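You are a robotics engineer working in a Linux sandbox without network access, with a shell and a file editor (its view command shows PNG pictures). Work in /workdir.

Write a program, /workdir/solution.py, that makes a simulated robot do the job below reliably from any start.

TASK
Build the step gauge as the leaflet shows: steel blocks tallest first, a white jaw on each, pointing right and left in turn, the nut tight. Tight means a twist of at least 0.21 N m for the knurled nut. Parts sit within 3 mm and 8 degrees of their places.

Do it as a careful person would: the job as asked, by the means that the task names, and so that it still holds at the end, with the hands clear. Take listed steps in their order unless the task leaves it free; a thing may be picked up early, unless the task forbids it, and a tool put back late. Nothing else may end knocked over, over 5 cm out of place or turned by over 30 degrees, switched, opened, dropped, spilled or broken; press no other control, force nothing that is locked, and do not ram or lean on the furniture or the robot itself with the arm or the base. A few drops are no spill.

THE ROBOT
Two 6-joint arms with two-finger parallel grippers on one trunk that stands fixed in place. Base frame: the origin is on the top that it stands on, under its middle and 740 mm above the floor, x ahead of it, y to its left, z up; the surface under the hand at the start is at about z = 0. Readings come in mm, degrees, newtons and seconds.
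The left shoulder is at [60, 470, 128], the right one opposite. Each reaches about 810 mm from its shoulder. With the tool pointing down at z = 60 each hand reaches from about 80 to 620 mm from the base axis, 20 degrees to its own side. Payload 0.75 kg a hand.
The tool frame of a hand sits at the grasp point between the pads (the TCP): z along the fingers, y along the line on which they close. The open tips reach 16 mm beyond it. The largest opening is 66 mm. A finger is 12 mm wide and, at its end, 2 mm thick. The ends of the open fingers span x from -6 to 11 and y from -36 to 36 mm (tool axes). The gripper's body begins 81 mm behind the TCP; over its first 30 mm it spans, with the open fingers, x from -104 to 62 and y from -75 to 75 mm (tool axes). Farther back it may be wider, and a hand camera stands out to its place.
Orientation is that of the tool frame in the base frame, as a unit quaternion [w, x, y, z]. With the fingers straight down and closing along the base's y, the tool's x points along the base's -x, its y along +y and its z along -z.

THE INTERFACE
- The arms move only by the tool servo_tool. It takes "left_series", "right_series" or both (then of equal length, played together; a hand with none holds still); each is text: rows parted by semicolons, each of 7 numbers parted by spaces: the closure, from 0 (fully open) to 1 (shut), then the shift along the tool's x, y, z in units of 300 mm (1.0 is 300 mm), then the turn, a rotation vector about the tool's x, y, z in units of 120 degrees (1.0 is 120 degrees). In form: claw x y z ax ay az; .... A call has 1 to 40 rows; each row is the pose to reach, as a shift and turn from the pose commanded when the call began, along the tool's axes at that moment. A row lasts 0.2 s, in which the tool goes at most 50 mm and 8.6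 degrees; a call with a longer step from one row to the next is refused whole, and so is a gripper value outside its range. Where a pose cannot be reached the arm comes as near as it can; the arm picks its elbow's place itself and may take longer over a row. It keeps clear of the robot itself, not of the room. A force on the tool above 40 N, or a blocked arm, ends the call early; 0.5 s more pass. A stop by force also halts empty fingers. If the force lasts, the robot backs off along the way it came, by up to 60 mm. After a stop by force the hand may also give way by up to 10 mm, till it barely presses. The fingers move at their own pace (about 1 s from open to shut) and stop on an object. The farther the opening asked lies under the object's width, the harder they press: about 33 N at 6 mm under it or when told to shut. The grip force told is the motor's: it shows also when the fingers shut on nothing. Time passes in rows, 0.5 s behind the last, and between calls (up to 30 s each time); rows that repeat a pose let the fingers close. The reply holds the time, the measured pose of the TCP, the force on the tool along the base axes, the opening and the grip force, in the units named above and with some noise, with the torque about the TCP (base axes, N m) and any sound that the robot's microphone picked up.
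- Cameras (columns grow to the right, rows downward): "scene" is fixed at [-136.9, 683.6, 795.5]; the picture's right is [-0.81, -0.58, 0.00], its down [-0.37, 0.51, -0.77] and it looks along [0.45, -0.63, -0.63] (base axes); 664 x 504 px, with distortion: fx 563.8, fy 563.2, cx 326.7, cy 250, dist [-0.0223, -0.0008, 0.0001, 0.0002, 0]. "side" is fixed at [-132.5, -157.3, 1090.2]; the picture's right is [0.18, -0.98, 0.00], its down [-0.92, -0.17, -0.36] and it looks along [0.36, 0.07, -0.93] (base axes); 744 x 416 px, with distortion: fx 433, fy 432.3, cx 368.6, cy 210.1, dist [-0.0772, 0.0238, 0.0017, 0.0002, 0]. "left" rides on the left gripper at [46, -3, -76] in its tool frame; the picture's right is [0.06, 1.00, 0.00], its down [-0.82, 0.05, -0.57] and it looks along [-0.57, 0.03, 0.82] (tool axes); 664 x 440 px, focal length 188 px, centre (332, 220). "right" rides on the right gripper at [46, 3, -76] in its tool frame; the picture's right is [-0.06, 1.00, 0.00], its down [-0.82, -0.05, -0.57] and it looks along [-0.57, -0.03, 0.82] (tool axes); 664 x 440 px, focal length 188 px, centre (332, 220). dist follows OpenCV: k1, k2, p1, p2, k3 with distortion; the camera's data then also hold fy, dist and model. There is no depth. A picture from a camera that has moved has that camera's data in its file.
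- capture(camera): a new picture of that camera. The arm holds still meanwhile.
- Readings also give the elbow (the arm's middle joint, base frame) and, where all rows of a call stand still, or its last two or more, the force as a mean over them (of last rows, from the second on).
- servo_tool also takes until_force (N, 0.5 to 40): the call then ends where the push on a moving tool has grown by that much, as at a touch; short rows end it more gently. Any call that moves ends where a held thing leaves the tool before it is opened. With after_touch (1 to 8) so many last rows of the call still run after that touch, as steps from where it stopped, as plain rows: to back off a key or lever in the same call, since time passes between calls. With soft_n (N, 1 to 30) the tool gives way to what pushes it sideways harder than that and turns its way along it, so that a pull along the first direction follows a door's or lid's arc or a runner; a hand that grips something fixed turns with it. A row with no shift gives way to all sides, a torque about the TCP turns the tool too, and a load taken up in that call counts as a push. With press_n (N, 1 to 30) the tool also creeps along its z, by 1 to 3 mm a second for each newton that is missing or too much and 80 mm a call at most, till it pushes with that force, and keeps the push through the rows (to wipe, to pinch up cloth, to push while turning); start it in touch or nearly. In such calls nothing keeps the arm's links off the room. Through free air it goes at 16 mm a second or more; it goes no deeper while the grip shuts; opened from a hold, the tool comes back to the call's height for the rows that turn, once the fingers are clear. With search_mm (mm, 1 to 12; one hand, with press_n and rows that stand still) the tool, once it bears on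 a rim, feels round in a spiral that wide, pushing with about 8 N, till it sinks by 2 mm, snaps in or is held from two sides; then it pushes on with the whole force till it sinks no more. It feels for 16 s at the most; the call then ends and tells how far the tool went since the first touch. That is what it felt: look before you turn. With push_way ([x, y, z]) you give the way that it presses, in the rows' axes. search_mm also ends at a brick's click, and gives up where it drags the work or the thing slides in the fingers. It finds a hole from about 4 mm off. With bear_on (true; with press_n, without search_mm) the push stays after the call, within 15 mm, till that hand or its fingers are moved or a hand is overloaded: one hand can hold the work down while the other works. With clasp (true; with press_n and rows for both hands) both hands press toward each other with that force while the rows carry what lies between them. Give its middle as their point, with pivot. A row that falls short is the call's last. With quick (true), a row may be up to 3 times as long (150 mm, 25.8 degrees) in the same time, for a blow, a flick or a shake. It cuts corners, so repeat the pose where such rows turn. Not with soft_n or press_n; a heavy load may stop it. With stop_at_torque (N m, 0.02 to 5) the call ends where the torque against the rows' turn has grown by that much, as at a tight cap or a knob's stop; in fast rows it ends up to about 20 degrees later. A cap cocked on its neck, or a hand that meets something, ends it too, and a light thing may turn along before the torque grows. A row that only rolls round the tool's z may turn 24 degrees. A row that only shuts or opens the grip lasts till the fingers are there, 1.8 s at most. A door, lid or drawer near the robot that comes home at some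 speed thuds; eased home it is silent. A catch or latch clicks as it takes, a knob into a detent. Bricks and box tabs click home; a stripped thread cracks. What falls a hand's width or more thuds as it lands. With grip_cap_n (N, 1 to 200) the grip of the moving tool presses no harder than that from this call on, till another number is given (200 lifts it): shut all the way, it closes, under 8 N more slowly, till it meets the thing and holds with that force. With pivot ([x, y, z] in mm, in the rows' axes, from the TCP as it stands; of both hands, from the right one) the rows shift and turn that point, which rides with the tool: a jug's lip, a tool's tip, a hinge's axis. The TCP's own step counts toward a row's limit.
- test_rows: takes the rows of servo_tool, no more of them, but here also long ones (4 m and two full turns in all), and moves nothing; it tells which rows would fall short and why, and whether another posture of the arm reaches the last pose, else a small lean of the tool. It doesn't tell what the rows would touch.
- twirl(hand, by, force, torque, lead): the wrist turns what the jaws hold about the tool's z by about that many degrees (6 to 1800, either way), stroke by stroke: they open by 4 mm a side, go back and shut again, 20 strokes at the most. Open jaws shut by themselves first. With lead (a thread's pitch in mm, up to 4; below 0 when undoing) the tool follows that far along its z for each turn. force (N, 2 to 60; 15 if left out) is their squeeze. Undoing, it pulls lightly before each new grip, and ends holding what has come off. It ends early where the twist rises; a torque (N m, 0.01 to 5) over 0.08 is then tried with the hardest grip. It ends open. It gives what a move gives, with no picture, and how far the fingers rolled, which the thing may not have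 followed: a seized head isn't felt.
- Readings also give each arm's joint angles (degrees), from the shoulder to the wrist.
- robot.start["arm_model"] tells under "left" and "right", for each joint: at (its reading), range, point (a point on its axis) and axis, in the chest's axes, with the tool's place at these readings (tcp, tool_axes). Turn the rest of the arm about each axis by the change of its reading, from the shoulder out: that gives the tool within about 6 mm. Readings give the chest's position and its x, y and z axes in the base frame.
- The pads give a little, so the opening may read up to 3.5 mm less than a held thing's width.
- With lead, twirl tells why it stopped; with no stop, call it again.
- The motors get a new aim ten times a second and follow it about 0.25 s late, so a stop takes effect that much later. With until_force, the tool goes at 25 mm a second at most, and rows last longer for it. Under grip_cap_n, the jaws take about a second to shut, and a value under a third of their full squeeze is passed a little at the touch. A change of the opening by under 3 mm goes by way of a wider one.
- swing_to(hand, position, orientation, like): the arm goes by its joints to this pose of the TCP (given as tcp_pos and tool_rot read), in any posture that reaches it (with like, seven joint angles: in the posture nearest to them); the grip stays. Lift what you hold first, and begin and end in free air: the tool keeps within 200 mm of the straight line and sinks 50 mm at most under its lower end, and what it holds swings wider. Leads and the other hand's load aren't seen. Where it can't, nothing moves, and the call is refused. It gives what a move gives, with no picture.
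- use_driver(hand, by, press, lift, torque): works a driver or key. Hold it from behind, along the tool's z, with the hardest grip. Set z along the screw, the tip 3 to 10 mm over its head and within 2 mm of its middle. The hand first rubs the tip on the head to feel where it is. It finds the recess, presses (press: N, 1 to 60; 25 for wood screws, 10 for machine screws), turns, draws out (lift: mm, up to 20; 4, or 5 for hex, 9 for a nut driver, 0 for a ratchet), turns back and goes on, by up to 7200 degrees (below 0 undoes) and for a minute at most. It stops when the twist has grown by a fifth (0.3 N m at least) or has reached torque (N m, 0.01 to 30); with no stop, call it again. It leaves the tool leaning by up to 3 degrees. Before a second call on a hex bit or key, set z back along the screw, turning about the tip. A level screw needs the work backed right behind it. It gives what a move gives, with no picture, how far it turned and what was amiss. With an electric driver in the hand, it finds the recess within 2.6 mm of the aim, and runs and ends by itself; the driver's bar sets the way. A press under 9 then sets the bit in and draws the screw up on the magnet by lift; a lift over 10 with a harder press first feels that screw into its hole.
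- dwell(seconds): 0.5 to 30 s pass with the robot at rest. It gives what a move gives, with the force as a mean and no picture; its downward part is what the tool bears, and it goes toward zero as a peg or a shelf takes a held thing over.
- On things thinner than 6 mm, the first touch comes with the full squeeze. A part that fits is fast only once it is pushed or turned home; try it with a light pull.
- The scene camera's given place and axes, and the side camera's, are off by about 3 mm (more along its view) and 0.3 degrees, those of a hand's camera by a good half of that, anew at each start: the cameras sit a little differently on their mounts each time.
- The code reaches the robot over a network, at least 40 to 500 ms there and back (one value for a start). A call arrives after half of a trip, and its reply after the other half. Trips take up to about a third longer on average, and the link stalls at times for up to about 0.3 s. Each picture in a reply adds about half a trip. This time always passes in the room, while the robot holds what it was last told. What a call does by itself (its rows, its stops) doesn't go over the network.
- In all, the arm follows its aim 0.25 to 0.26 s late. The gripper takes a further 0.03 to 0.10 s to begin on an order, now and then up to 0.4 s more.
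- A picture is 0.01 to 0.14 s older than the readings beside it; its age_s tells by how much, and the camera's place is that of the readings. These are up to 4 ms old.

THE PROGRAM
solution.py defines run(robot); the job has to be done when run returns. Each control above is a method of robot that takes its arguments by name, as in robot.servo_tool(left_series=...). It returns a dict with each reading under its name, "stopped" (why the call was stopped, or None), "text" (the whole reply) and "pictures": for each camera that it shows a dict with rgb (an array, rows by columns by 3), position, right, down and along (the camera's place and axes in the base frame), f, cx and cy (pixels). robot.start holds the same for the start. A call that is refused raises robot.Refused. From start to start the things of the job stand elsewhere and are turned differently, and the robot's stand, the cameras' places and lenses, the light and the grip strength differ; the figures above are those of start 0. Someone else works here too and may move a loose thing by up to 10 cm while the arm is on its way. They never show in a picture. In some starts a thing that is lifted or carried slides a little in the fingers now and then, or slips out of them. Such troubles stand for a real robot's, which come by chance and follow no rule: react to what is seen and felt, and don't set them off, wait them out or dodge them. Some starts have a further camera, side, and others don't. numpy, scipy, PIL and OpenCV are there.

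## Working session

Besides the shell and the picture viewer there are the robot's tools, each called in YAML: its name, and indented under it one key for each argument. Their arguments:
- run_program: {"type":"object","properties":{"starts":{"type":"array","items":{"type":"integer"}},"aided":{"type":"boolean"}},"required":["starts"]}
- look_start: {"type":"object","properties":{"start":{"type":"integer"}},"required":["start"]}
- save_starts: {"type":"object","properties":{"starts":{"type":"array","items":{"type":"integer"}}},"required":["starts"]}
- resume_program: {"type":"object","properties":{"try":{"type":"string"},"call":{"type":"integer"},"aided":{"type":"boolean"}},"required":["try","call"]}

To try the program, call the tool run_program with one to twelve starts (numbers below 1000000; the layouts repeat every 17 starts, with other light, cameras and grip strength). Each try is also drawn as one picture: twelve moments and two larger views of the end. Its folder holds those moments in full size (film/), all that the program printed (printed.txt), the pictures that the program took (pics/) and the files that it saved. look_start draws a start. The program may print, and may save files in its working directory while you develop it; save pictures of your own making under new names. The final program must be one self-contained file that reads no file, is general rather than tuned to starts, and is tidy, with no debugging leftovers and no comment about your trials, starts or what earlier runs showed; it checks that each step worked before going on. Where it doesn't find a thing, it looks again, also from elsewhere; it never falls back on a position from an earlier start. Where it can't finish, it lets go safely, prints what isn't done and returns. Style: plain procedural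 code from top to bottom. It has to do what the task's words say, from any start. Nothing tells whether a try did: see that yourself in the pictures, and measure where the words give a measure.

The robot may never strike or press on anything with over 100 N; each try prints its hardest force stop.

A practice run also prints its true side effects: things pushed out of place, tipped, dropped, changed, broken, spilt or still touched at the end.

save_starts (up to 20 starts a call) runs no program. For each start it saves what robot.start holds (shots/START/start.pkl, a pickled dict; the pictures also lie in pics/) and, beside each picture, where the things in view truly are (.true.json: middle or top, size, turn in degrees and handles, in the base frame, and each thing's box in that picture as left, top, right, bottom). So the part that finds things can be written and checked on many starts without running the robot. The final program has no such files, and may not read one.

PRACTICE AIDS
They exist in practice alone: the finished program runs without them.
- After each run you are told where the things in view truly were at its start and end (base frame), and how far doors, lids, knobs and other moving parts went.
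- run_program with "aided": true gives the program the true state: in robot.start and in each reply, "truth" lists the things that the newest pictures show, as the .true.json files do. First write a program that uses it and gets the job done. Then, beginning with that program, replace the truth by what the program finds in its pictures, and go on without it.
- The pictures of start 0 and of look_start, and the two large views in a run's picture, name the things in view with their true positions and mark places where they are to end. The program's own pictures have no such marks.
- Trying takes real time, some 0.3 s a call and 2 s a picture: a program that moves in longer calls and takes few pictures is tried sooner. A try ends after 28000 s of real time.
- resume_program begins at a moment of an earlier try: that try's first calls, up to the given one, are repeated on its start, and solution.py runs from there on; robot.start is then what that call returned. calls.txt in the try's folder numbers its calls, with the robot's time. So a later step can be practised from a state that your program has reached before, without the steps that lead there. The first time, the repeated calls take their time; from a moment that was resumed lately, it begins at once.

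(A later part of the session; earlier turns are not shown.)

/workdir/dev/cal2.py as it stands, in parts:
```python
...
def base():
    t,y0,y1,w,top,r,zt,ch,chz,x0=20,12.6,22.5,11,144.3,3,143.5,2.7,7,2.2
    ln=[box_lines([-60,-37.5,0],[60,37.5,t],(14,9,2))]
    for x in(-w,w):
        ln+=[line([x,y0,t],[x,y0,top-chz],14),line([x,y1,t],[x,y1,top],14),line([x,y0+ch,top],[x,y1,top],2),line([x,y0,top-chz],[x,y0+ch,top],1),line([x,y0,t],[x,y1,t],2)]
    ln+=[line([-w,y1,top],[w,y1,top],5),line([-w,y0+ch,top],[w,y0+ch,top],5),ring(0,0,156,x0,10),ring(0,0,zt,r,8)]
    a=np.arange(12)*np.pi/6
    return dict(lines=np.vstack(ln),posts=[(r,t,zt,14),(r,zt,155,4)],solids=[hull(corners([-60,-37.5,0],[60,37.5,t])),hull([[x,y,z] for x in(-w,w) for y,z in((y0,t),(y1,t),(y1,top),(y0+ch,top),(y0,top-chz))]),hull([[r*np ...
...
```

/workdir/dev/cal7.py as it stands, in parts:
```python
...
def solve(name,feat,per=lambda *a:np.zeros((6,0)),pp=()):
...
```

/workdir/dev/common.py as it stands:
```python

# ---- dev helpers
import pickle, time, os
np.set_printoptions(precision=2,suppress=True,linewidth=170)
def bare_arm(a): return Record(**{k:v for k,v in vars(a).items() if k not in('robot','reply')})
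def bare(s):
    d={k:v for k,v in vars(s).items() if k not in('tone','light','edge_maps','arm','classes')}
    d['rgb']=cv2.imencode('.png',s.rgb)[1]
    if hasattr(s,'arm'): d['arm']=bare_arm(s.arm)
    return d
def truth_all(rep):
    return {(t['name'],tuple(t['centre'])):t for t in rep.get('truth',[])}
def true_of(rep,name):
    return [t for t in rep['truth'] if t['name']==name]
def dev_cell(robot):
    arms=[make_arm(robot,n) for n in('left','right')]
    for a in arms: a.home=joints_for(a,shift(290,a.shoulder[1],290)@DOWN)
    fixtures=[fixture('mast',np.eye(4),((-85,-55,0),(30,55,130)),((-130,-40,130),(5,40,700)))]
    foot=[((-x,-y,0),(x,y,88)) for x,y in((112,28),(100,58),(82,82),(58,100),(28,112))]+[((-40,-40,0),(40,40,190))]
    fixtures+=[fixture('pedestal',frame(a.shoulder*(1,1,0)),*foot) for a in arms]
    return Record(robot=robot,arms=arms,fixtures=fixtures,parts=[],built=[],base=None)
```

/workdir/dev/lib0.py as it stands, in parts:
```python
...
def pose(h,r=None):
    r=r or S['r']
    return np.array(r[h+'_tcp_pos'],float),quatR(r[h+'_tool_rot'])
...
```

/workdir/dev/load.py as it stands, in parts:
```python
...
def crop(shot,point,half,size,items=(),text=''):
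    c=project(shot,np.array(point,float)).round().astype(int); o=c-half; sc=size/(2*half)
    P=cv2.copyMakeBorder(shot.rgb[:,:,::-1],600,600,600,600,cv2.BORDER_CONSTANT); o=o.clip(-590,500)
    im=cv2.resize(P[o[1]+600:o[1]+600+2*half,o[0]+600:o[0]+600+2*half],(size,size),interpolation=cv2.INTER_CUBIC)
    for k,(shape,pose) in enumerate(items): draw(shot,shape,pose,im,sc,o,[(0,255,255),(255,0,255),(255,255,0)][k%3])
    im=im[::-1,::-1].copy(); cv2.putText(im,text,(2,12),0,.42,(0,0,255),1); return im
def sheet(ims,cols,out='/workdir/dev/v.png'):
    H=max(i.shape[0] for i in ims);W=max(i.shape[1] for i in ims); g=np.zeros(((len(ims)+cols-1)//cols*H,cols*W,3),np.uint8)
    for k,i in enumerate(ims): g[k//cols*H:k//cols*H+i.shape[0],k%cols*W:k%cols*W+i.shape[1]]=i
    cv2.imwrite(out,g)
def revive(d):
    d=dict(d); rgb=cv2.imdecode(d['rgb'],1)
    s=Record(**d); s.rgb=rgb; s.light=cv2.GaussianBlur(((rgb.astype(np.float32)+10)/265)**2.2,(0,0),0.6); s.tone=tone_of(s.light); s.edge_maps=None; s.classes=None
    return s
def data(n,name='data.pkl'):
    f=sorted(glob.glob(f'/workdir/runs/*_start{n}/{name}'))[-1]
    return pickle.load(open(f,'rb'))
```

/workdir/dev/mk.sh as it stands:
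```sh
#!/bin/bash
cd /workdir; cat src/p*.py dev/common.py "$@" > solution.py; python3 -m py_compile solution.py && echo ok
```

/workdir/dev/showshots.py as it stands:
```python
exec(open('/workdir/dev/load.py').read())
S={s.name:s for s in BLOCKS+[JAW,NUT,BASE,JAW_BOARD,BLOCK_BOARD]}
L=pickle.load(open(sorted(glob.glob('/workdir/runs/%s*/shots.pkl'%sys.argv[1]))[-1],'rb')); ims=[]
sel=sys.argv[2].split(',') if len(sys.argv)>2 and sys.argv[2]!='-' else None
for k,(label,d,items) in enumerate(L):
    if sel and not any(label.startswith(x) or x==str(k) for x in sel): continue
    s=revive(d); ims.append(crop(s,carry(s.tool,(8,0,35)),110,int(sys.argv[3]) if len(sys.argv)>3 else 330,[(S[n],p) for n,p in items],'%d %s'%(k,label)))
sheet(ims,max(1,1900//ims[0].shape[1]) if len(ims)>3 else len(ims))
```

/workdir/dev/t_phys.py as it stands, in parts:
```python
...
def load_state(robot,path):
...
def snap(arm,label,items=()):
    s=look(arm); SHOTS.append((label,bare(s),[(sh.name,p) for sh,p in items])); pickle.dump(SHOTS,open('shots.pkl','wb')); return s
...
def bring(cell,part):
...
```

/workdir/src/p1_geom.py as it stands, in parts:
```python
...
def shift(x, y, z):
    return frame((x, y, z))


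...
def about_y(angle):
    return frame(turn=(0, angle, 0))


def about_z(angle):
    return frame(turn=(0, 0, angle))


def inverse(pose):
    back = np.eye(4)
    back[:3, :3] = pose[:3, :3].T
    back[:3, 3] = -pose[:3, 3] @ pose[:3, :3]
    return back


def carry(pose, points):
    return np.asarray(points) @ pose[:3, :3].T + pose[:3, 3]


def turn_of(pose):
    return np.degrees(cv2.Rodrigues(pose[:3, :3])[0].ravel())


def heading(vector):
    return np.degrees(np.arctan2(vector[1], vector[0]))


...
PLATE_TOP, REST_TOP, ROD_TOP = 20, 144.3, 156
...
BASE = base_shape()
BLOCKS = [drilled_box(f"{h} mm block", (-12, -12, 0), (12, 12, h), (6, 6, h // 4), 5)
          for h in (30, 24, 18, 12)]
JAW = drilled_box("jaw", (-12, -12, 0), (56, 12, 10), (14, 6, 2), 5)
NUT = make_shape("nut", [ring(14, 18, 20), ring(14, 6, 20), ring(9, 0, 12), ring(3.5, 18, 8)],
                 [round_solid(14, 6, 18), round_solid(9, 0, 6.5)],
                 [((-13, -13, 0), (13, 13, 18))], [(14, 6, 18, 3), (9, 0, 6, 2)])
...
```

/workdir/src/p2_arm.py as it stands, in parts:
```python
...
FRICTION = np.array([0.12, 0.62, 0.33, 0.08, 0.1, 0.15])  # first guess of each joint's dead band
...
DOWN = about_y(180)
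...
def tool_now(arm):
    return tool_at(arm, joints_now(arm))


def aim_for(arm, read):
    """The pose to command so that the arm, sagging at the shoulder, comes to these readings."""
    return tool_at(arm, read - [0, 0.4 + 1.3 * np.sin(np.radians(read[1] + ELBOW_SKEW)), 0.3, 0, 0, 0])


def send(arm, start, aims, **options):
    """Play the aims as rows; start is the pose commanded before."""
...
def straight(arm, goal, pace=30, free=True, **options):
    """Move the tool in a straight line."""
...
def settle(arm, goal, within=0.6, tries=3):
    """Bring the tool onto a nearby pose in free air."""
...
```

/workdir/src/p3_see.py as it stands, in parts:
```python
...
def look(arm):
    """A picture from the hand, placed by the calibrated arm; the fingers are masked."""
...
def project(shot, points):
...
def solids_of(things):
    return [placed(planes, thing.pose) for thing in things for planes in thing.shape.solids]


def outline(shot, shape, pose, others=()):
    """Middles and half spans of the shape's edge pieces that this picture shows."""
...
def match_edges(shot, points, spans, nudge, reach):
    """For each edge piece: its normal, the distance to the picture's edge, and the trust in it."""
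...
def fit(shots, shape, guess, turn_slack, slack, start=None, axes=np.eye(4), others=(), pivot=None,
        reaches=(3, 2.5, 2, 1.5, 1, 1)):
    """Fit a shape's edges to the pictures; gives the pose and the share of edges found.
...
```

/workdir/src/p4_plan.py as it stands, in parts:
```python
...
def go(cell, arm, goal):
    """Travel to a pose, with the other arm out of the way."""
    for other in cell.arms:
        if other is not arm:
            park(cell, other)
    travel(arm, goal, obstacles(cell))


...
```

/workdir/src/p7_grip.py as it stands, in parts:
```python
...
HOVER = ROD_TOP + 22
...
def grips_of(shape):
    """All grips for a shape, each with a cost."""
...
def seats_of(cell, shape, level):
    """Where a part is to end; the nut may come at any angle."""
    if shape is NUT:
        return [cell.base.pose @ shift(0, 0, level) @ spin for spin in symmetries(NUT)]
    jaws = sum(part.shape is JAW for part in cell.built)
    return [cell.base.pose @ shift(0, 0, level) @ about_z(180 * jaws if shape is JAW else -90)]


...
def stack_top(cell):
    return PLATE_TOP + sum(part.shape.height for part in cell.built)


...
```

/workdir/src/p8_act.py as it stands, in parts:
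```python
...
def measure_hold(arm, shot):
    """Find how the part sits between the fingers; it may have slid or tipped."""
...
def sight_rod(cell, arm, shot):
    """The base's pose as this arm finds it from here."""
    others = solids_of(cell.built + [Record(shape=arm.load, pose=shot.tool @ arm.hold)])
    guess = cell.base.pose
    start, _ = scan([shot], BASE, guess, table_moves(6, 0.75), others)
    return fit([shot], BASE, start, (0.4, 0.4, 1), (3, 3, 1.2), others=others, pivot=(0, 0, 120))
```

View /workdir/dev/v.png

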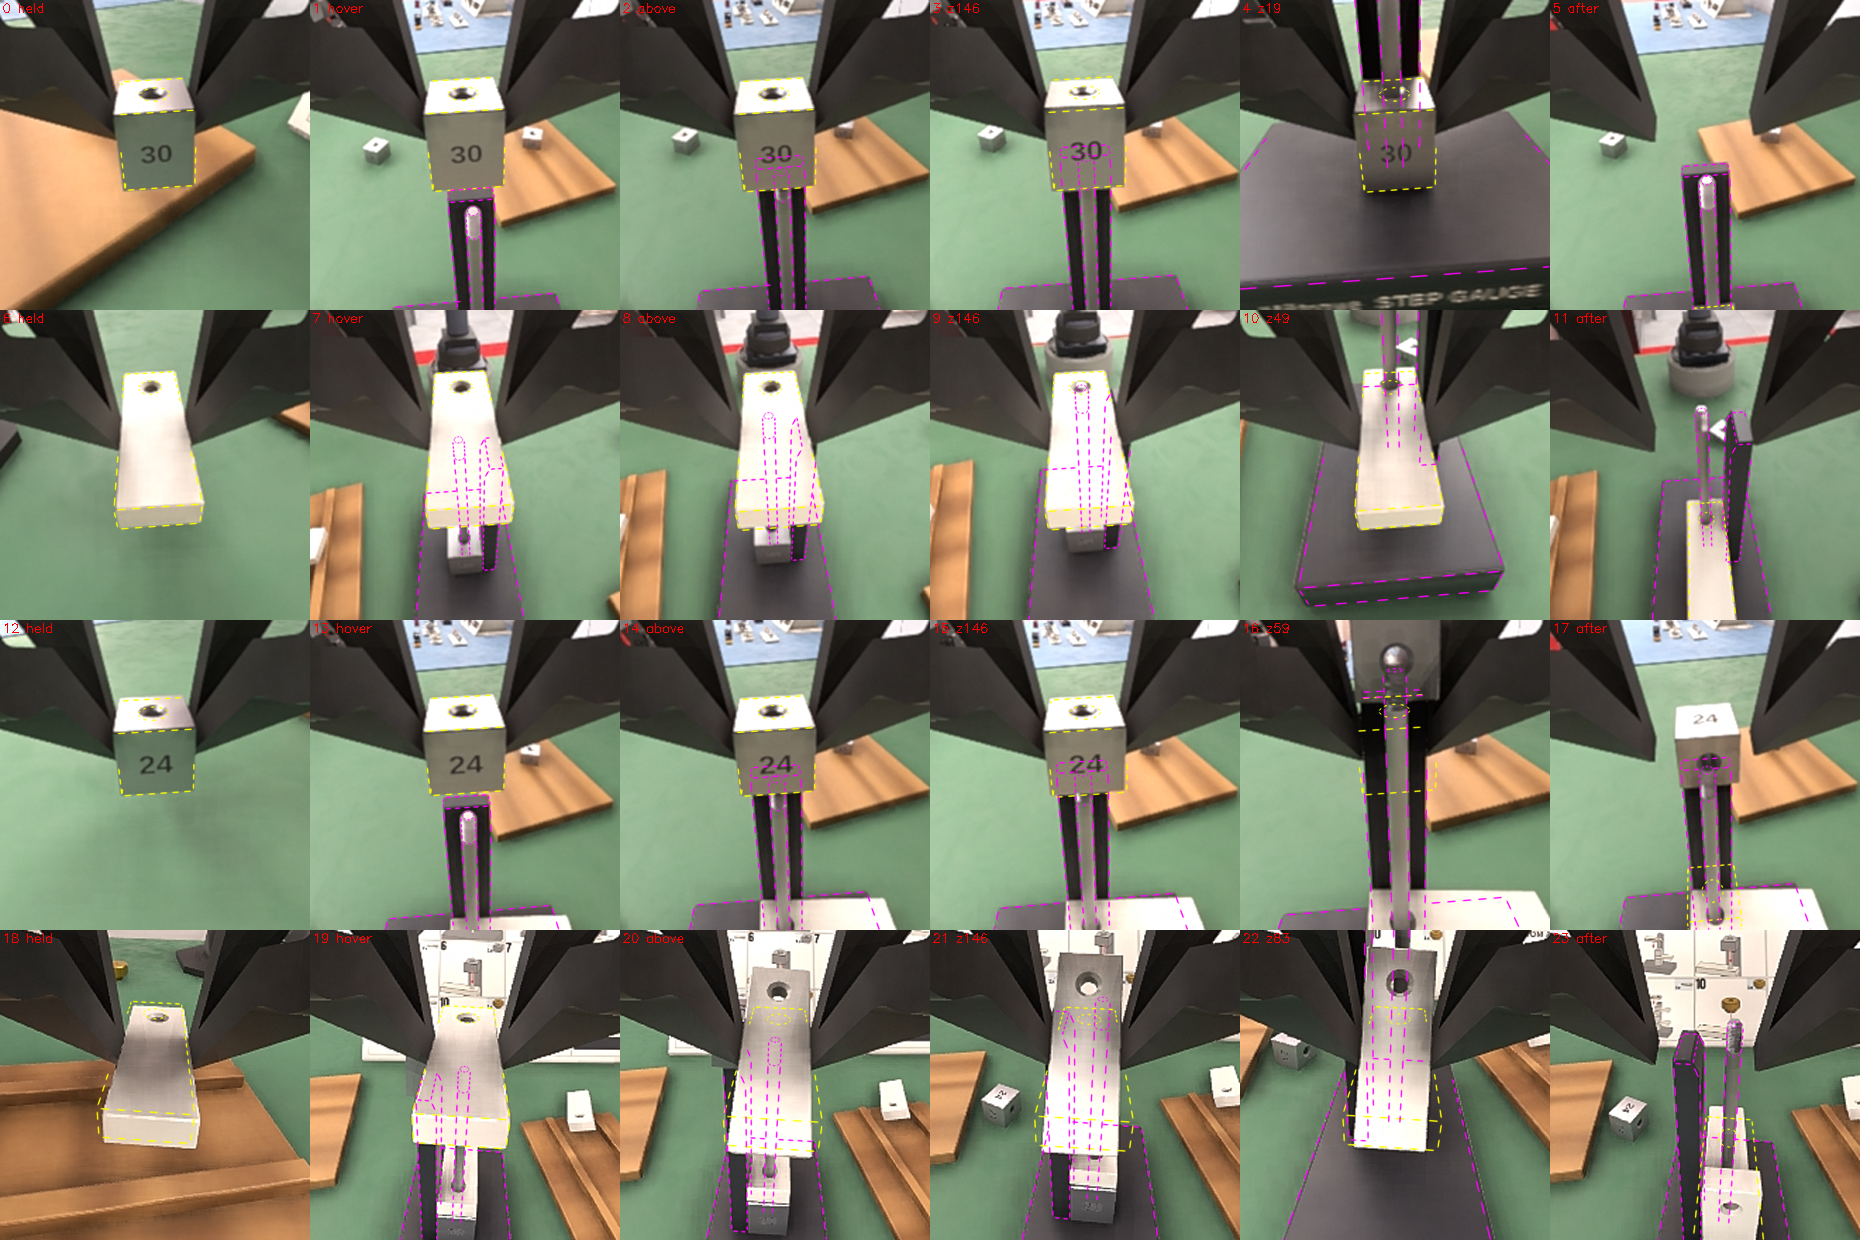

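```bash
cd /workdir && cat > dev/al1.py <<'E'
exec(open('/workdir/dev/load.py').read())
S={s.name:s for s in BLOCKS+[JAW,NUT,BASE]}
L=pickle.load(open(sorted(glob.glob('/workdir/runs/%s*/shots.pkl'%sys.argv[1]))[-1],'rb')); ims=[]
for k,(label,d,items) in enumerate(L[:16]):
    if len(items)<2 or label=='after': continue
    s=revive(d); shape=S[items[0][0]]; P=items[0][1]; B=items[1][1]
    P2,a=fit([s],shape,P,(.4,4,.4),(2,.4,2),axes=s.tool); P3,a3=fit([s],shape,P,(.4,1,.4),(6,.4,6),start=P2,axes=s.tool)
    B2,b=fit([s],BASE,B,(.4,.4,1),(3,3,1.2),others=solids_of([Record(shape=shape,pose=P2)]),pivot=(0,0,120))
    z=carry(inverse(B2),P2[:3,3])[2]
    print(k,label,'%.2f %.2f'%(a,b),'z %.1f'%z,'rod in part',carry(inverse(P2)@B2,(0,0,z))[:2],carry(inverse(P3)@B2,(0,0,z))[:2],'tilt',turn_of(inverse(P2)@B2@about_z(heading((inverse(B2)@P2)[:,0])))[:2],'base moved',carry(B2,(0,0,150))-carry(B,(0,0,150)))
    if label in('hover','z146','z19','z49') and k<16: ims.append(crop(s,carry(P2,(0,0,0)),55,620,[],label))
sheet(ims[:6],3)
E
python3 dev/al1.py 011
cat > dev/base2.py <<'E'
exec(open('/workdir/dev/load.py').read())
# per-edge residuals of the base model, as offsets of each model plane
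names=['plate top','plate x','plate y','rest top','rest x','rest front','rest back','rod top','thread']
A=[];bb=[]
for n in (0,4,18,19,20,22,23,24,28):
    D=data(n)
    for d in D['cal']:
        s=revive(d); P,sc=fit([s],BASE,D['base'],3,6)
        if sc<.72: continue
        pts,sp=outline(s,BASE,P); px,nr,miss,trust,size=match_edges(s,pts,sp,np.zeros(2),1.5)
        g=((project(s,pts+0.1*np.eye(3)[:,None])-px)*nr).sum(2).T*10; l=carry(inverse(P),pts); gl=g@P[:3,:3]
        near=lambda v,t:(abs(v-t)<.05)
        plate=l[:,2]<20.05
        F=np.stack([gl[:,2]*near(l[:,2],20),gl[:,0]*np.sign(l[:,0])*near(abs(l[:,0]),60),gl[:,1]*np.sign(l[:,1])*near(abs(l[:,1]),37.5),gl[:,2]*near(l[:,2],144.3),gl[:,0]*np.sign(l[:,0])*near(abs(l[:,0]),11),gl[:,1]*near(l[:,1],12.6),gl[:,1]*near(l[:,1],22.5),gl[:,2]*near(l[:,2],156),gl[:,2]*near(l[:,2],143.5)],1)
        J=np.hstack([np.radians(np.cross(pts-carry(P,BASE.middle),g)),g]); w=np.sqrt(trust*size/(1+(miss/1)**2))
        J*=w[:,None]; F=F*w[:,None]; m=miss*w; Pj=np.eye(len(m))-J@np.linalg.pinv(J); A.append(Pj@F); bb.append(Pj@m)
A=np.vstack(A); bb=np.concatenate(bb); pr=np.array([3,.02,.02,3,3,3,3,.3,3]); Hs=A.T@A/.3**2+np.diag(1/pr**2); x=np.linalg.solve(Hs,A.T@bb/.3**2)
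for n,v,e in zip(names,x,np.sqrt(np.diag(np.linalg.inv(Hs)))): print(n,'%.2f +- %.2f'%(v,e))
E
OMP_NUM_THREADS=1 python3 dev/base2.py
```

```text
1 hover 0.80 0.88 z 177.8 rod in part [2.34 1.56] [2.34 1.57] tilt [0.15 0.62] base moved [-0.05 -0.36  0.42]
2 above 0.86 0.88 z 159.0 rod in part [0.52 1.83] [0.52 1.83] tilt [0.25 0.57] base moved [ 0.16 -0.72  0.69]
3 z146 0.83 0.87 z 152.3 rod in part [-1.03  0.  ] [-0.97 -0.  ] tilt [-0.1   4.54] base moved [-0.01 -0.28  0.58]
4 z19 0.70 0.81 z 22.0 rod in part [-0.64 -0.39] [-0.68 -0.39] tilt [-0.4  1.3] base moved [-0.05 -1.06  2.16]
7 hover 0.82 0.68 z 182.2 rod in part [-2.1 -3.6] [-2.11 -3.61] tilt [ 0.8  -0.61] base moved [-0.02 -0.7  -0.59]
8 above 0.83 0.71 z 163.6 rod in part [-0.32 -2.79] [-0.34 -2.78] tilt [-0.17 -0.14] base moved [-0.5  -0.92 -0.58]
9 z146 0.82 0.70 z 148.5 rod in part [-1.52 -0.35] [-1.51 -0.36] tilt [-0.31  0.46] base moved [-0.04 -0.54 -0.55]
10 z49 0.86 0.69 z 56.0 rod in part [-1.34 -0.  ] [-1.69  0.01] tilt [-0.55 -2.91] base moved [ 0.05 -0.42 -0.39]
13 hover 0.83 0.72 z 178.4 rod in part [0.33 0.33] [0.31 0.33] tilt [-0.27  0.19] base moved [-0.04 -0.41  0.39]
14 above 0.84 0.68 z 159.4 rod in part [1.11 0.5 ] [1.08 0.5 ] tilt [-0.01  0.15] base moved [ 0.29 -0.59  0.33]
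15 z146 0.80 0.61 z 155.1 rod in part [ 1.34 -1.06] [ 1.34 -1.06] tilt [-0.49 -0.73] base moved [ 0.05 -0.03  0.8 ]
plate top -0.54 +- 0.04
plate x 0.03 +- 0.02
plate y -0.07 +- 0.01
rest top -0.18 +- 0.07
rest x -0.01 +- 0.01
rest front 0.09 +- 0.01
rest back 0.01 +- 0.01
rod top -0.39 +- 0.07
thread -0.41 +- 0.07
```

View /workdir/dev/v.png

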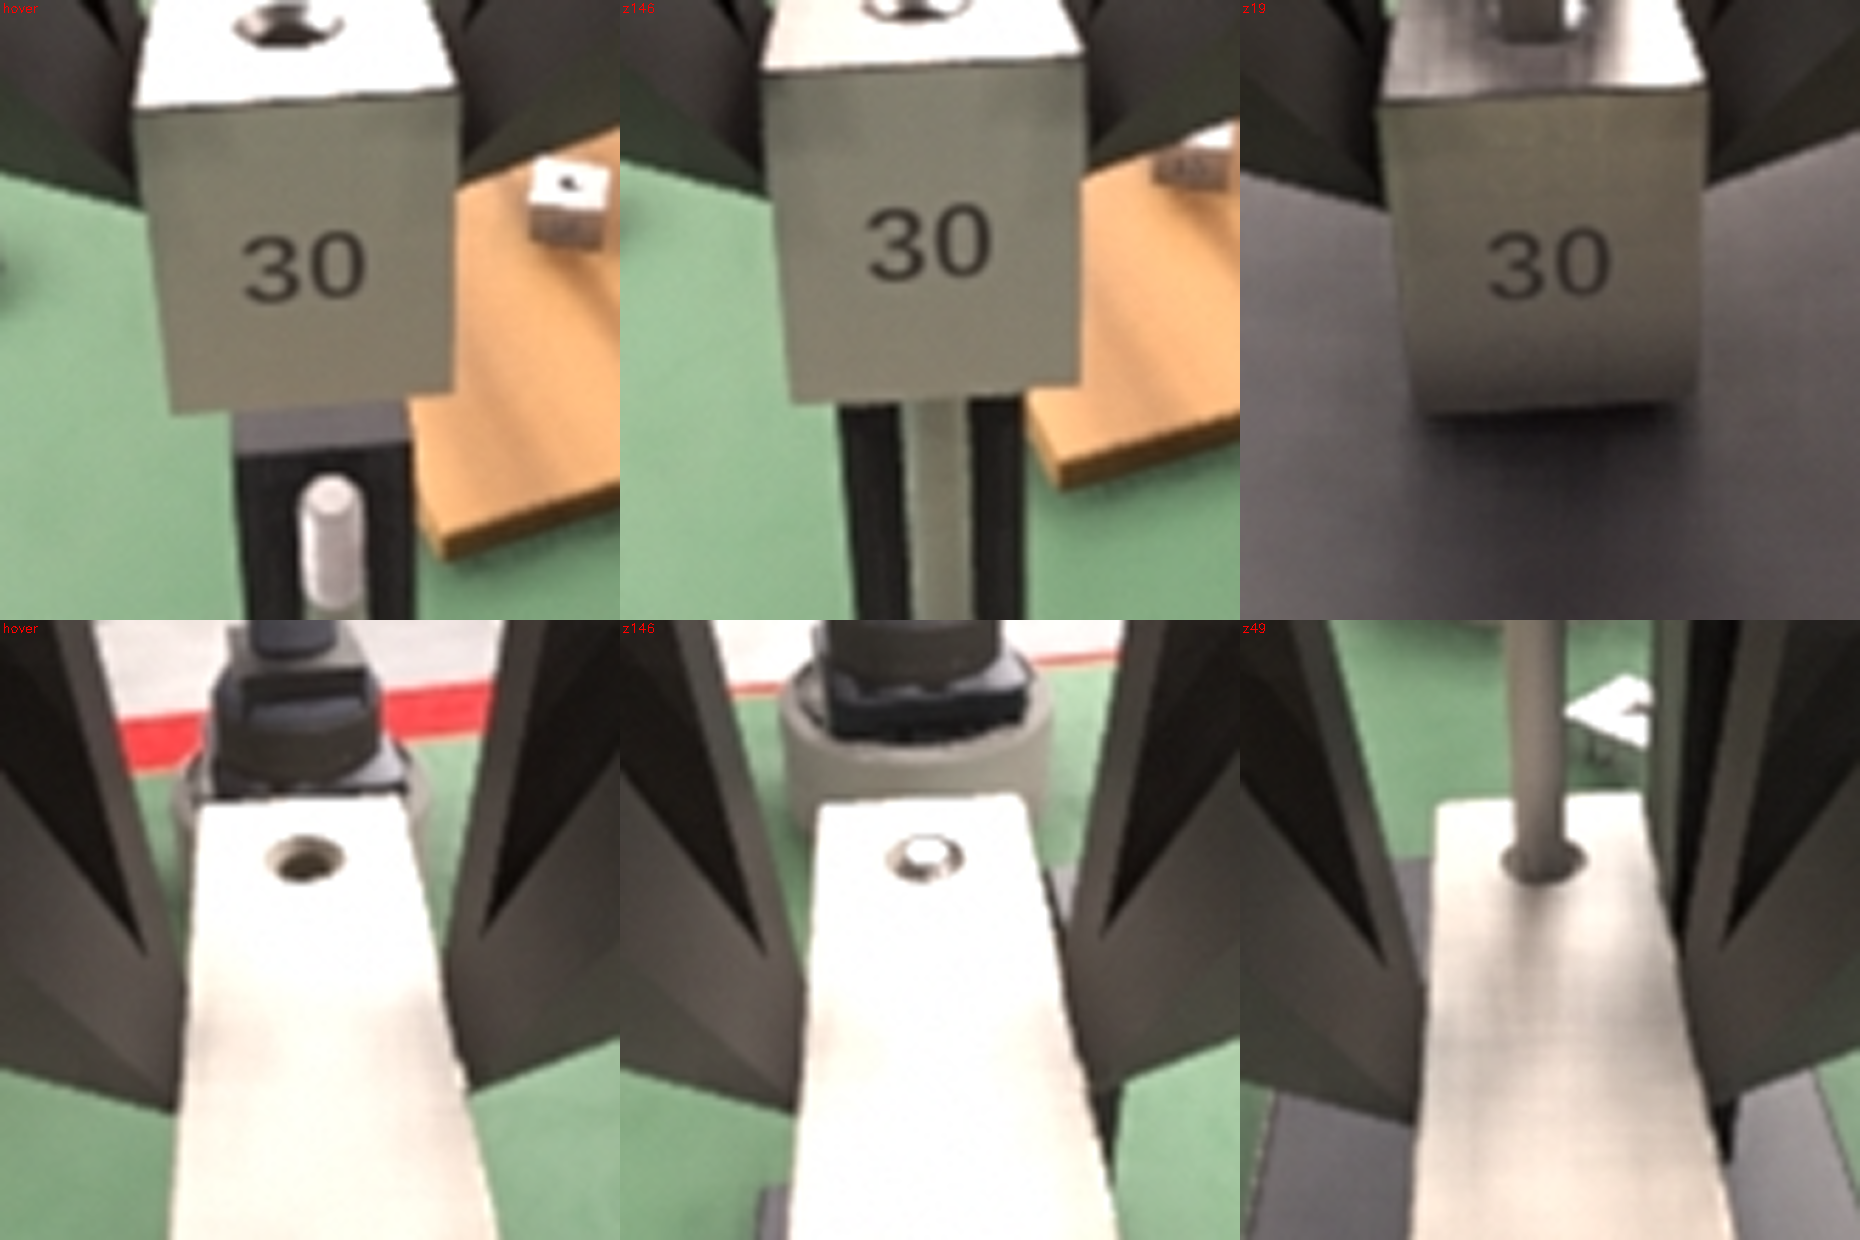

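```bash
cd /workdir && awk '$2>93 && $2<97' runs/011_start0/calls.txt; awk '$2>168 && $2<173' runs/011_start0/calls.txt; awk '$2>230 && $2<235' runs/011_start0/calls.txt
cat > dev/t2.py <<'E'
def run(robot):
    cell=load_state(robot,'/workdir/runs/011_start0/cal.pkl'); arm=cell.arms[1]
    g=grips_of(BLOCKS[0])[1][0]; seat=seats_of(cell,BLOCKS[0],20)[0]
    go(cell,arm,shift(0,0,175)@seat@g)
    q0=arm.read.copy(); cur=np.zeros(6); log=[]
    def raw(d,n=1):
        nonlocal cur
        send(arm,aim_for(arm,q0+cur),[aim_for(arm,q0+d)]*n); cur=d.copy(); return arm.read-q0
    print('q',q0)
    B0=None
    for j in range(6):
        amp=[.25,.5,.4,.3,.3,.4][j]; seq=[4,4,4,3,2,1,0,-1,-2,-4,-4,-4,-3,-2,-1,0,1,2,0]
        R=[];V=[]
        for k,s in enumerate(seq):
            d=np.zeros(6); d[j]=s*amp; r=raw(d); R.append(r[j]); log.append((d,r,arm.reply['t']))
            if k in(2,11):
                s=look(arm); B,sc=fit([s],BASE,cell.base.pose,2,5); B,sc=fit([s],BASE,B,2,5); V.append(np.concatenate([carry(B,(0,0,150))-carry(cell.base.pose,(0,0,150)),turn_of(B@inverse(cell.base.pose)),[sc]]))
        print('J',j+1,'cmd ',np.array(seq)*amp); print('    read',np.array(R)); print('    others',r,'seen',V[0],V[1])
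    s=look(arm)
    go(cell,arm,cell.base.pose@shift(0,-60,45)@about_z(-90)@about_y(45)@about_z(180)@DOWN); snap(arm,'foot',[])
E
dev/mk.sh dev/t_phys.py dev/t2.py
```

```text
31 95.0 s servo_tool
32 95.2 s capture
65 170.5 s servo_tool
66 170.7 s capture
67 172.1 s dwell
97 232.2 s servo_tool
98 232.5 s capture
99 233.8 s dwell
ok
```

resume_program:
  try: "011_start0"
  call: 32
  aided: true

```text
start 0: the program ran to its end; ended at 223 s after 133 calls; force stops 0; side effects: none; picture: runs/012_start0/film.png
truly, at the start (base frame, mm): step gauge base middle [249.0, -37.0, 78.0], turned -7.0 degrees; thirty millimetre block middle [367.0, 75.0, 27.0], turned 154.0 degrees; ceramic jaw middle [173.0, -325.0, 5.0], turned -32.0 degrees; twenty-four millimetre block middle [158.0, 200.0, 12.0], turned -124.0 degrees; ceramic jaw middle [215.0, -188.0, 21.0], turned 85.0 degrees; eighteen millimetre block middle [368.0, 168.0, 21.0], turned 152.0 degrees; ceramic jaw middle [379.0, -325.0, 5.0], turned -138.0 degrees; twelve millimetre block middle [125.0, 5.0, 6.0], turned -142.0 degrees; ceramic jaw middle [357.0, -179.0, 17.0], turned -26.0 degrees; knurled nut middle [246.0, -401.0, 9.0], turned -143.0 degrees; jaw board middle [256.0, -177.0, 8.0], turned -84.0 degrees; block board middle [353.0, 146.0, 6.0], turned -83.0 degrees
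truly, at the end (base frame, mm): step gauge base middle [249.0, -37.0, 78.0], turned -7.0 degrees; thirty millimetre block middle [367.0, 75.0, 27.0], turned 154.0 degrees; ceramic jaw middle [173.0, -325.0, 5.0], turned -32.0 degrees; twenty-four millimetre block middle [158.0, 200.0, 12.0], turned -124.0 degrees; ceramic jaw middle [215.0, -188.0, 21.0], turned 85.0 degrees; eighteen millimetre block middle [368.0, 168.0, 21.0], turned 152.0 degrees; ceramic jaw middle [379.0, -325.0, 5.0], turned -138.0 degrees; twelve millimetre block middle [125.0, 5.0, 6.0], turned -142.0 degrees; ceramic jaw middle [357.0, -179.0, 17.0], turned -26.0 degrees; knurled nut middle [246.0, -401.0, 9.0], turned -143.0 degrees; jaw board middle [256.0, -177.0, 8.0], turned -84.0 degrees; block board middle [353.0, 146.0, 6.0], turned -83.0 degrees; step gauge leaflet middle [564.0, -121.0, 133.0], turned -91.0 degrees
q [ 63.28   2.81  93.43  11.99  52.54 -23.08]
J 1 cmd  [ 1.    1.    1.    0.75  0.5   0.25  0.   -0.25 -0.5  -1.   -1.   -1.   -0.75 -0.5  -0.25  0.    0.25  0.5   0.  ]
    read [ 0.95  0.95  0.93  0.95  0.79  0.36  0.23 -0.13 -0.48 -0.75 -0.71 -0.72 -0.68 -0.48 -0.47 -0.16  0.11  0.37  0.13]
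    others [ 0.13 -0.11 -0.05  0.05 -0.09 -0.22] seen [ 0.1  -3.01  2.49  0.51  0.01  0.35  0.89] [-0.16 -3.04  2.23  0.46 -0.05  0.12  0.86]
J 2 cmd  [ 2.   2.   2.   1.5  1.   0.5  0.  -0.5 -1.  -2.  -2.  -2.  -1.5 -1.  -0.5  0.   0.5  1.   0. ]
    read [ 1.28  1.38  1.39  1.44  1.42  1.44  0.69  0.52 -0.14 -1.38 -1.4  -1.4  -1.42 -1.42 -1.19 -0.59 -0.31  0.28  0.26]
    others [ 0.07  0.26 -0.08 -0.09 -0.02 -0.  ] seen [-0.04 -2.84  1.88  0.44  0.05  0.15  0.88] [-0.07 -2.73  2.2   0.37 -0.02  0.07  0.87]
J 3 cmd  [ 1.6  1.6  1.6  1.2  0.8  0.4  0.  -0.4 -0.8 -1.6 -1.6 -1.6 -1.2 -0.8 -0.4  0.   0.4  0.8  0. ]
    read [ 0.76  0.72  0.76  0.87  0.79  0.49  0.13 -0.42 -0.77 -1.38 -1.57 -1.62 -1.65 -1.21 -0.85 -0.39  0.09  0.51  0.41]
    others [-0.02  0.14  0.41  0.12 -0.04 -0.13] seen [-0.15 -2.75  2.27  0.44  0.02  0.09  0.87] [ 0.08 -2.83  1.72  0.44 -0.1   0.19  0.85]
J 4 cmd  [ 1.2  1.2  1.2  0.9  0.6  0.3  0.  -0.3 -0.6 -1.2 -1.2 -1.2 -0.9 -0.6 -0.3  0.   0.3  0.6  0. ]
    read [ 1.02  0.9   0.89  0.85  0.58  0.57  0.19 -0.09 -0.45 -1.19 -1.28 -1.27 -1.27 -0.51 -0.51 -0.52  0.33  0.33  0.07]
    others [ 0.02  0.05 -0.26  0.07  0.34 -0.2 ] seen [-0.04 -3.29  2.51  0.5  -0.01  0.22  0.88] [-0.26 -2.87  2.17  0.41  0.02  0.01  0.87]
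J 5 cmd  [ 1.2  1.2  1.2  0.9  0.6  0.3  0.  -0.3 -0.6 -1.2 -1.2 -1.2 -0.9 -0.6 -0.3  0.   0.3  0.6  0. ]
    read [ 1.11  1.46  1.5   1.22  1.24  0.26  0.26 -0.11 -0.07 -1.05 -1.02 -1.02 -0.86 -0.86 -0.36 -0.34  0.39  0.37  0.29]
    others [ 0.   -0.08 -0.2   0.01  0.29 -0.11] seen [-0.27 -2.79  2.    0.48  0.03  0.24  0.89] [-0.16 -3.28  2.55  0.4   0.03 -0.15  0.87]
J 6 cmd  [ 1.6  1.6  1.6  1.2  0.8  0.4  0.  -0.4 -0.8 -1.6 -1.6 -1.6 -1.2 -0.8 -0.4  0.   0.4  0.8  0. ]
    read [ 1.32  1.64  1.64  1.02  1.02  0.84  0.05 -0.69 -0.69 -1.84 -1.83 -1.83 -1.41 -1.41 -0.86 -0.49 -0.06 -0.08  0.01]
    others [-0.   -0.14 -0.12  0.09  0.23  0.01] seen [-0.18 -3.    2.48  0.51 -0.03  0.15  0.88] [-0.19 -3.12  2.6   0.45  0.06 -0.05  0.87]
```

```bash
cd /workdir && python3 dev/showshots.py 012 - 500 && cp dev/v.png dev/v2.png && cat > dev/t3.py <<'E'
def trials(cell,rod,n,name):
    arm=rod.arm; shape=arm.load; level=stack_top(cell); rel=inverse(cell.base.pose)@rod.seat; rng=np.random.default_rng(1); out=[]
    go(cell,arm,shift(0,0,HOVER-level)@rod.seat@inverse(arm.hold))
    for k in range(n):
        shot=look(arm); sc=measure_hold(arm,shot); B,sb=sight_rod(cell,arm,shot)
        d=rng.uniform(-3,3,2)
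        at=lambda z:B@shift(0,0,z-level)@rel@shift(*d,0)@inverse(arm.hold)
        where=lambda:carry(inverse(B@shift(0,0,-level)@rel),(tool_now(arm)@arm.hold)[:3,3])
        arm.friction=FRICTION*([1,1,1,1,1,1] if k%2 else [0.5,1,.6,0,0,0]); keep=arm.friction
        straight(arm,at(ROD_TOP+3),pace=12); arm.friction=keep; a0=where(); settle(arm,at(ROD_TOP+3),0.8,2); a=where(); arm.friction=keep
        straight(arm,at(ROD_TOP-6),pace=3); b=where(); F=arm.reply[arm.name+'_force']
        s=look(arm); c=where(); h0=arm.hold; measure_hold(arm,s); dh=turn_of(arm.hold@inverse(h0))[1]; e=where(); B2,_=sight_rod(cell,arm,s)
        out.append((d,a0,a,b,c,e,dh,F,carry(inverse(B2),(tool_now(arm)@arm.hold)[:3,3])))
        print(k,d.round(1),'first',(a0-[*d,159]).round(1),'above',a.round(1),'down',b.round(1),'later',e.round(1),'tip %.1f'%dh,'Fz',F[2])
        straight(arm,at(ROD_TOP+4),pace=6,free=False); straight(arm,at(ROD_TOP+20),pace=12)
    pickle.dump(out,open(name+'.pkl','wb'))
def run(robot):
    cell=load_state(robot,'/workdir/runs/011_start0/cal.pkl')
    part=[p for p in cell.parts if p.shape is BLOCKS[0]][0]; rod=bring(cell,part); trials(cell,rod,30,'blk')
E
dev/mk.sh dev/t_phys.py dev/t3.py
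```

```text
ok
```

resume_program:
  try: "011_start0"
  call: 32
  aided: true

```text
start 0: the program ran to its end; ended at 458 s after 248 calls; force stops 0; side effects: sg block0 is still touched; picture: runs/013_start0/film.png
truly, at the start (base frame, mm): step gauge base middle [249.0, -37.0, 78.0], turned -7.0 degrees; thirty millimetre block middle [367.0, 75.0, 27.0], turned 154.0 degrees; ceramic jaw middle [173.0, -325.0, 5.0], turned -32.0 degrees; twenty-four millimetre block middle [158.0, 200.0, 12.0], turned -124.0 degrees; ceramic jaw middle [215.0, -188.0, 21.0], turned 85.0 degrees; eighteen millimetre block middle [368.0, 168.0, 21.0], turned 152.0 degrees; ceramic jaw middle [379.0, -325.0, 5.0], turned -138.0 degrees; twelve millimetre block middle [125.0, 5.0, 6.0], turned -142.0 degrees; ceramic jaw middle [357.0, -179.0, 17.0], turned -26.0 degrees; knurled nut middle [246.0, -401.0, 9.0], turned -143.0 degrees; jaw board middle [256.0, -177.0, 8.0], turned -84.0 degrees; block board middle [353.0, 146.0, 6.0], turned -83.0 degrees
truly, at the end (base frame, mm): step gauge base middle [249.0, -37.0, 78.0], turned -7.0 degrees; thirty millimetre block middle [249.0, -46.0, 192.0], turned 174.0 degrees; ceramic jaw middle [173.0, -325.0, 5.0], turned -32.0 degrees; twenty-four millimetre block middle [158.0, 200.0, 12.0], turned -124.0 degrees; ceramic jaw middle [215.0, -188.0, 21.0], turned 85.0 degrees; eighteen millimetre block middle [368.0, 168.0, 21.0], turned 152.0 degrees; ceramic jaw middle [379.0, -325.0, 5.0], turned -138.0 degrees; twelve millimetre block middle [125.0, 5.0, 6.0], turned -142.0 degrees; ceramic jaw middle [357.0, -179.0, 17.0], turned -26.0 degrees; knurled nut middle [246.0, -401.0, 9.0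], turned -143.0 degrees; jaw board middle [256.0, -177.0, 8.0], turned -84.0 degrees; block board middle [353.0, 146.0, 6.0], turned -83.0 degrees; step gauge leaflet middle [564.0, -121.0, 133.0], turned -91.0 degrees
 1.2  -0.3 152.8] tip 0.0 Fz -0.4
11 [-0.1  2.9] first [-1.7 -0.3  2.4] above [  0.3   3.  158.4] down [ -1.7   2.5 155.8] later [ -0.9   1.9 155.8] tip 0.5 Fz 3.8
12 [2.8 1.3] first [-1.1 -0.3  1.9] above [  4.2   3.  158. ] down [  1.2   3.5 156.4] later [  1.6   3.  156.5] tip 0.1 Fz 1.6
13 [ 0.2 -1.3] first [-1.9  0.6  3.1] above [ -1.1  -1.3 160.4] down [  0.7   0.1 150.8] later [  0.9  -0.6 150.8] tip -0.2 Fz -3.4
14 [-2.   2.8] first [-1.3 -0.5  3.4] above [ -2.1   2.5 159.1] down [ -4.5   4.  156.5] later [ -4.1   3.4 156.7] tip -0.4 Fz 7.3
15 [ 0.1 -2.3] first [-1.8  0.4  1.8] above [  0.2  -3.1 158.5] down [ -1.2  -2.7 156.1] later [ -1.   -3.4 156.3] tip -0.0 Fz 2.0
16 [0.7 1.7] first [-1.  -0.5  2.9] above [  1.3   1.4 157.5] down [ -1.7   1.3 154.8] later [ -0.9   0.9 154.9] tip 0.0 Fz 2.7
17 [0.7 2.5] first [0.4 1.7 1.4] above [  2.2   2.2 156.1] down [ -0.5   2.  155.1] later [ -0.2   1.4 155.1] tip 0.2 Fz 1.4
18 [-2.8  0.2] first [-1.6  1.3  2.5] above [ -2.8   0.2 158.7] down [ -4.    0.6 155.3] later [ -2.1  -0.1 155.5] tip 4.3 Fz 4.9
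19 [-0.2 -2.6] first [-0.3  1.8  0.6] above [ -0.1  -2.  158.2] down [  0.1  -0.7 154.7] later [  0.2  -1.4 154.7] tip 0.2 Fz -0.7
20 [0.8 2.1] first [-3.4 -1.5  1.9] above [  2.    3.1 158.2] down [  0.8   2.4 152.3] later [  0.7   1.7 151.8] tip 0.1 Fz -0.2
21 [ 0.6 -1.4] first [-1.2  1.6  2.3] above [  1.   -2.1 158.9] down [ -1.   -0.2 151.1] later [ -0.6  -0.7 151. ] tip -0.0 Fz -0.6
22 [2.  0.1] first [ 0.1 -0.9 -1. ] above [  2.4  -0.3 158. ] down [  1.   -0.6 152.2] later [  1.5  -1.1 152.3] tip -0.0 Fz -0.8
23 [0.1 1.5] first [-1.1  0.9  1.1] above [  1.2   0.6 157.4] down [  0.    2.7 152.7] later [  0.4   2.3 152.7] tip 0.1 Fz -1.3
24 [-2.1  1.9] first [0.2 1.3 0.5] above [ -2.4   1.9 159.3] down [ -1.9   0.1 150.7] later [ -1.3  -0.2 150.9] tip -0.0 Fz -0.3
25 [1.1 1.7] first [-0.7  1.8  0.5] above [  1.1   1.1 159.4] down [ -0.1   1.  152.5] later [  0.1   1.5 153.1] tip 0.0 Fz -0.9
26 [-1.9  1.8] first [ 0.   1.2 -0.2] above [ -1.5   1.5 158.4] down [ -2.6   1.6 152.3] later [ -2.    1.1 152.3] tip -0.0 Fz 0.0
27 [-1.9 -2.5] first [-1.5  0.4  3.1] above [ -1.6  -3.4 158.5] down [ -2.9  -1.8 152.7] later [ -2.9  -2.4 153.2] tip 0.0 Fz -0.8
28 [2.1 2.2] first [ 0.4  0.7 -1.8] above [  3.    2.8 159.3] down [  2.4   3.1 152.4] later [  3.2   2.6 152.2] tip 0.1 Fz 1.1
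29 [ 2.3 -0.2] first [-0.4  0.2  1. ] above [  2.2  -1.2 158.9] down [  0.2  -0.3 151.8] later [  0.6  -0.7 151.7] tip -0.0 Fz -1.5
```

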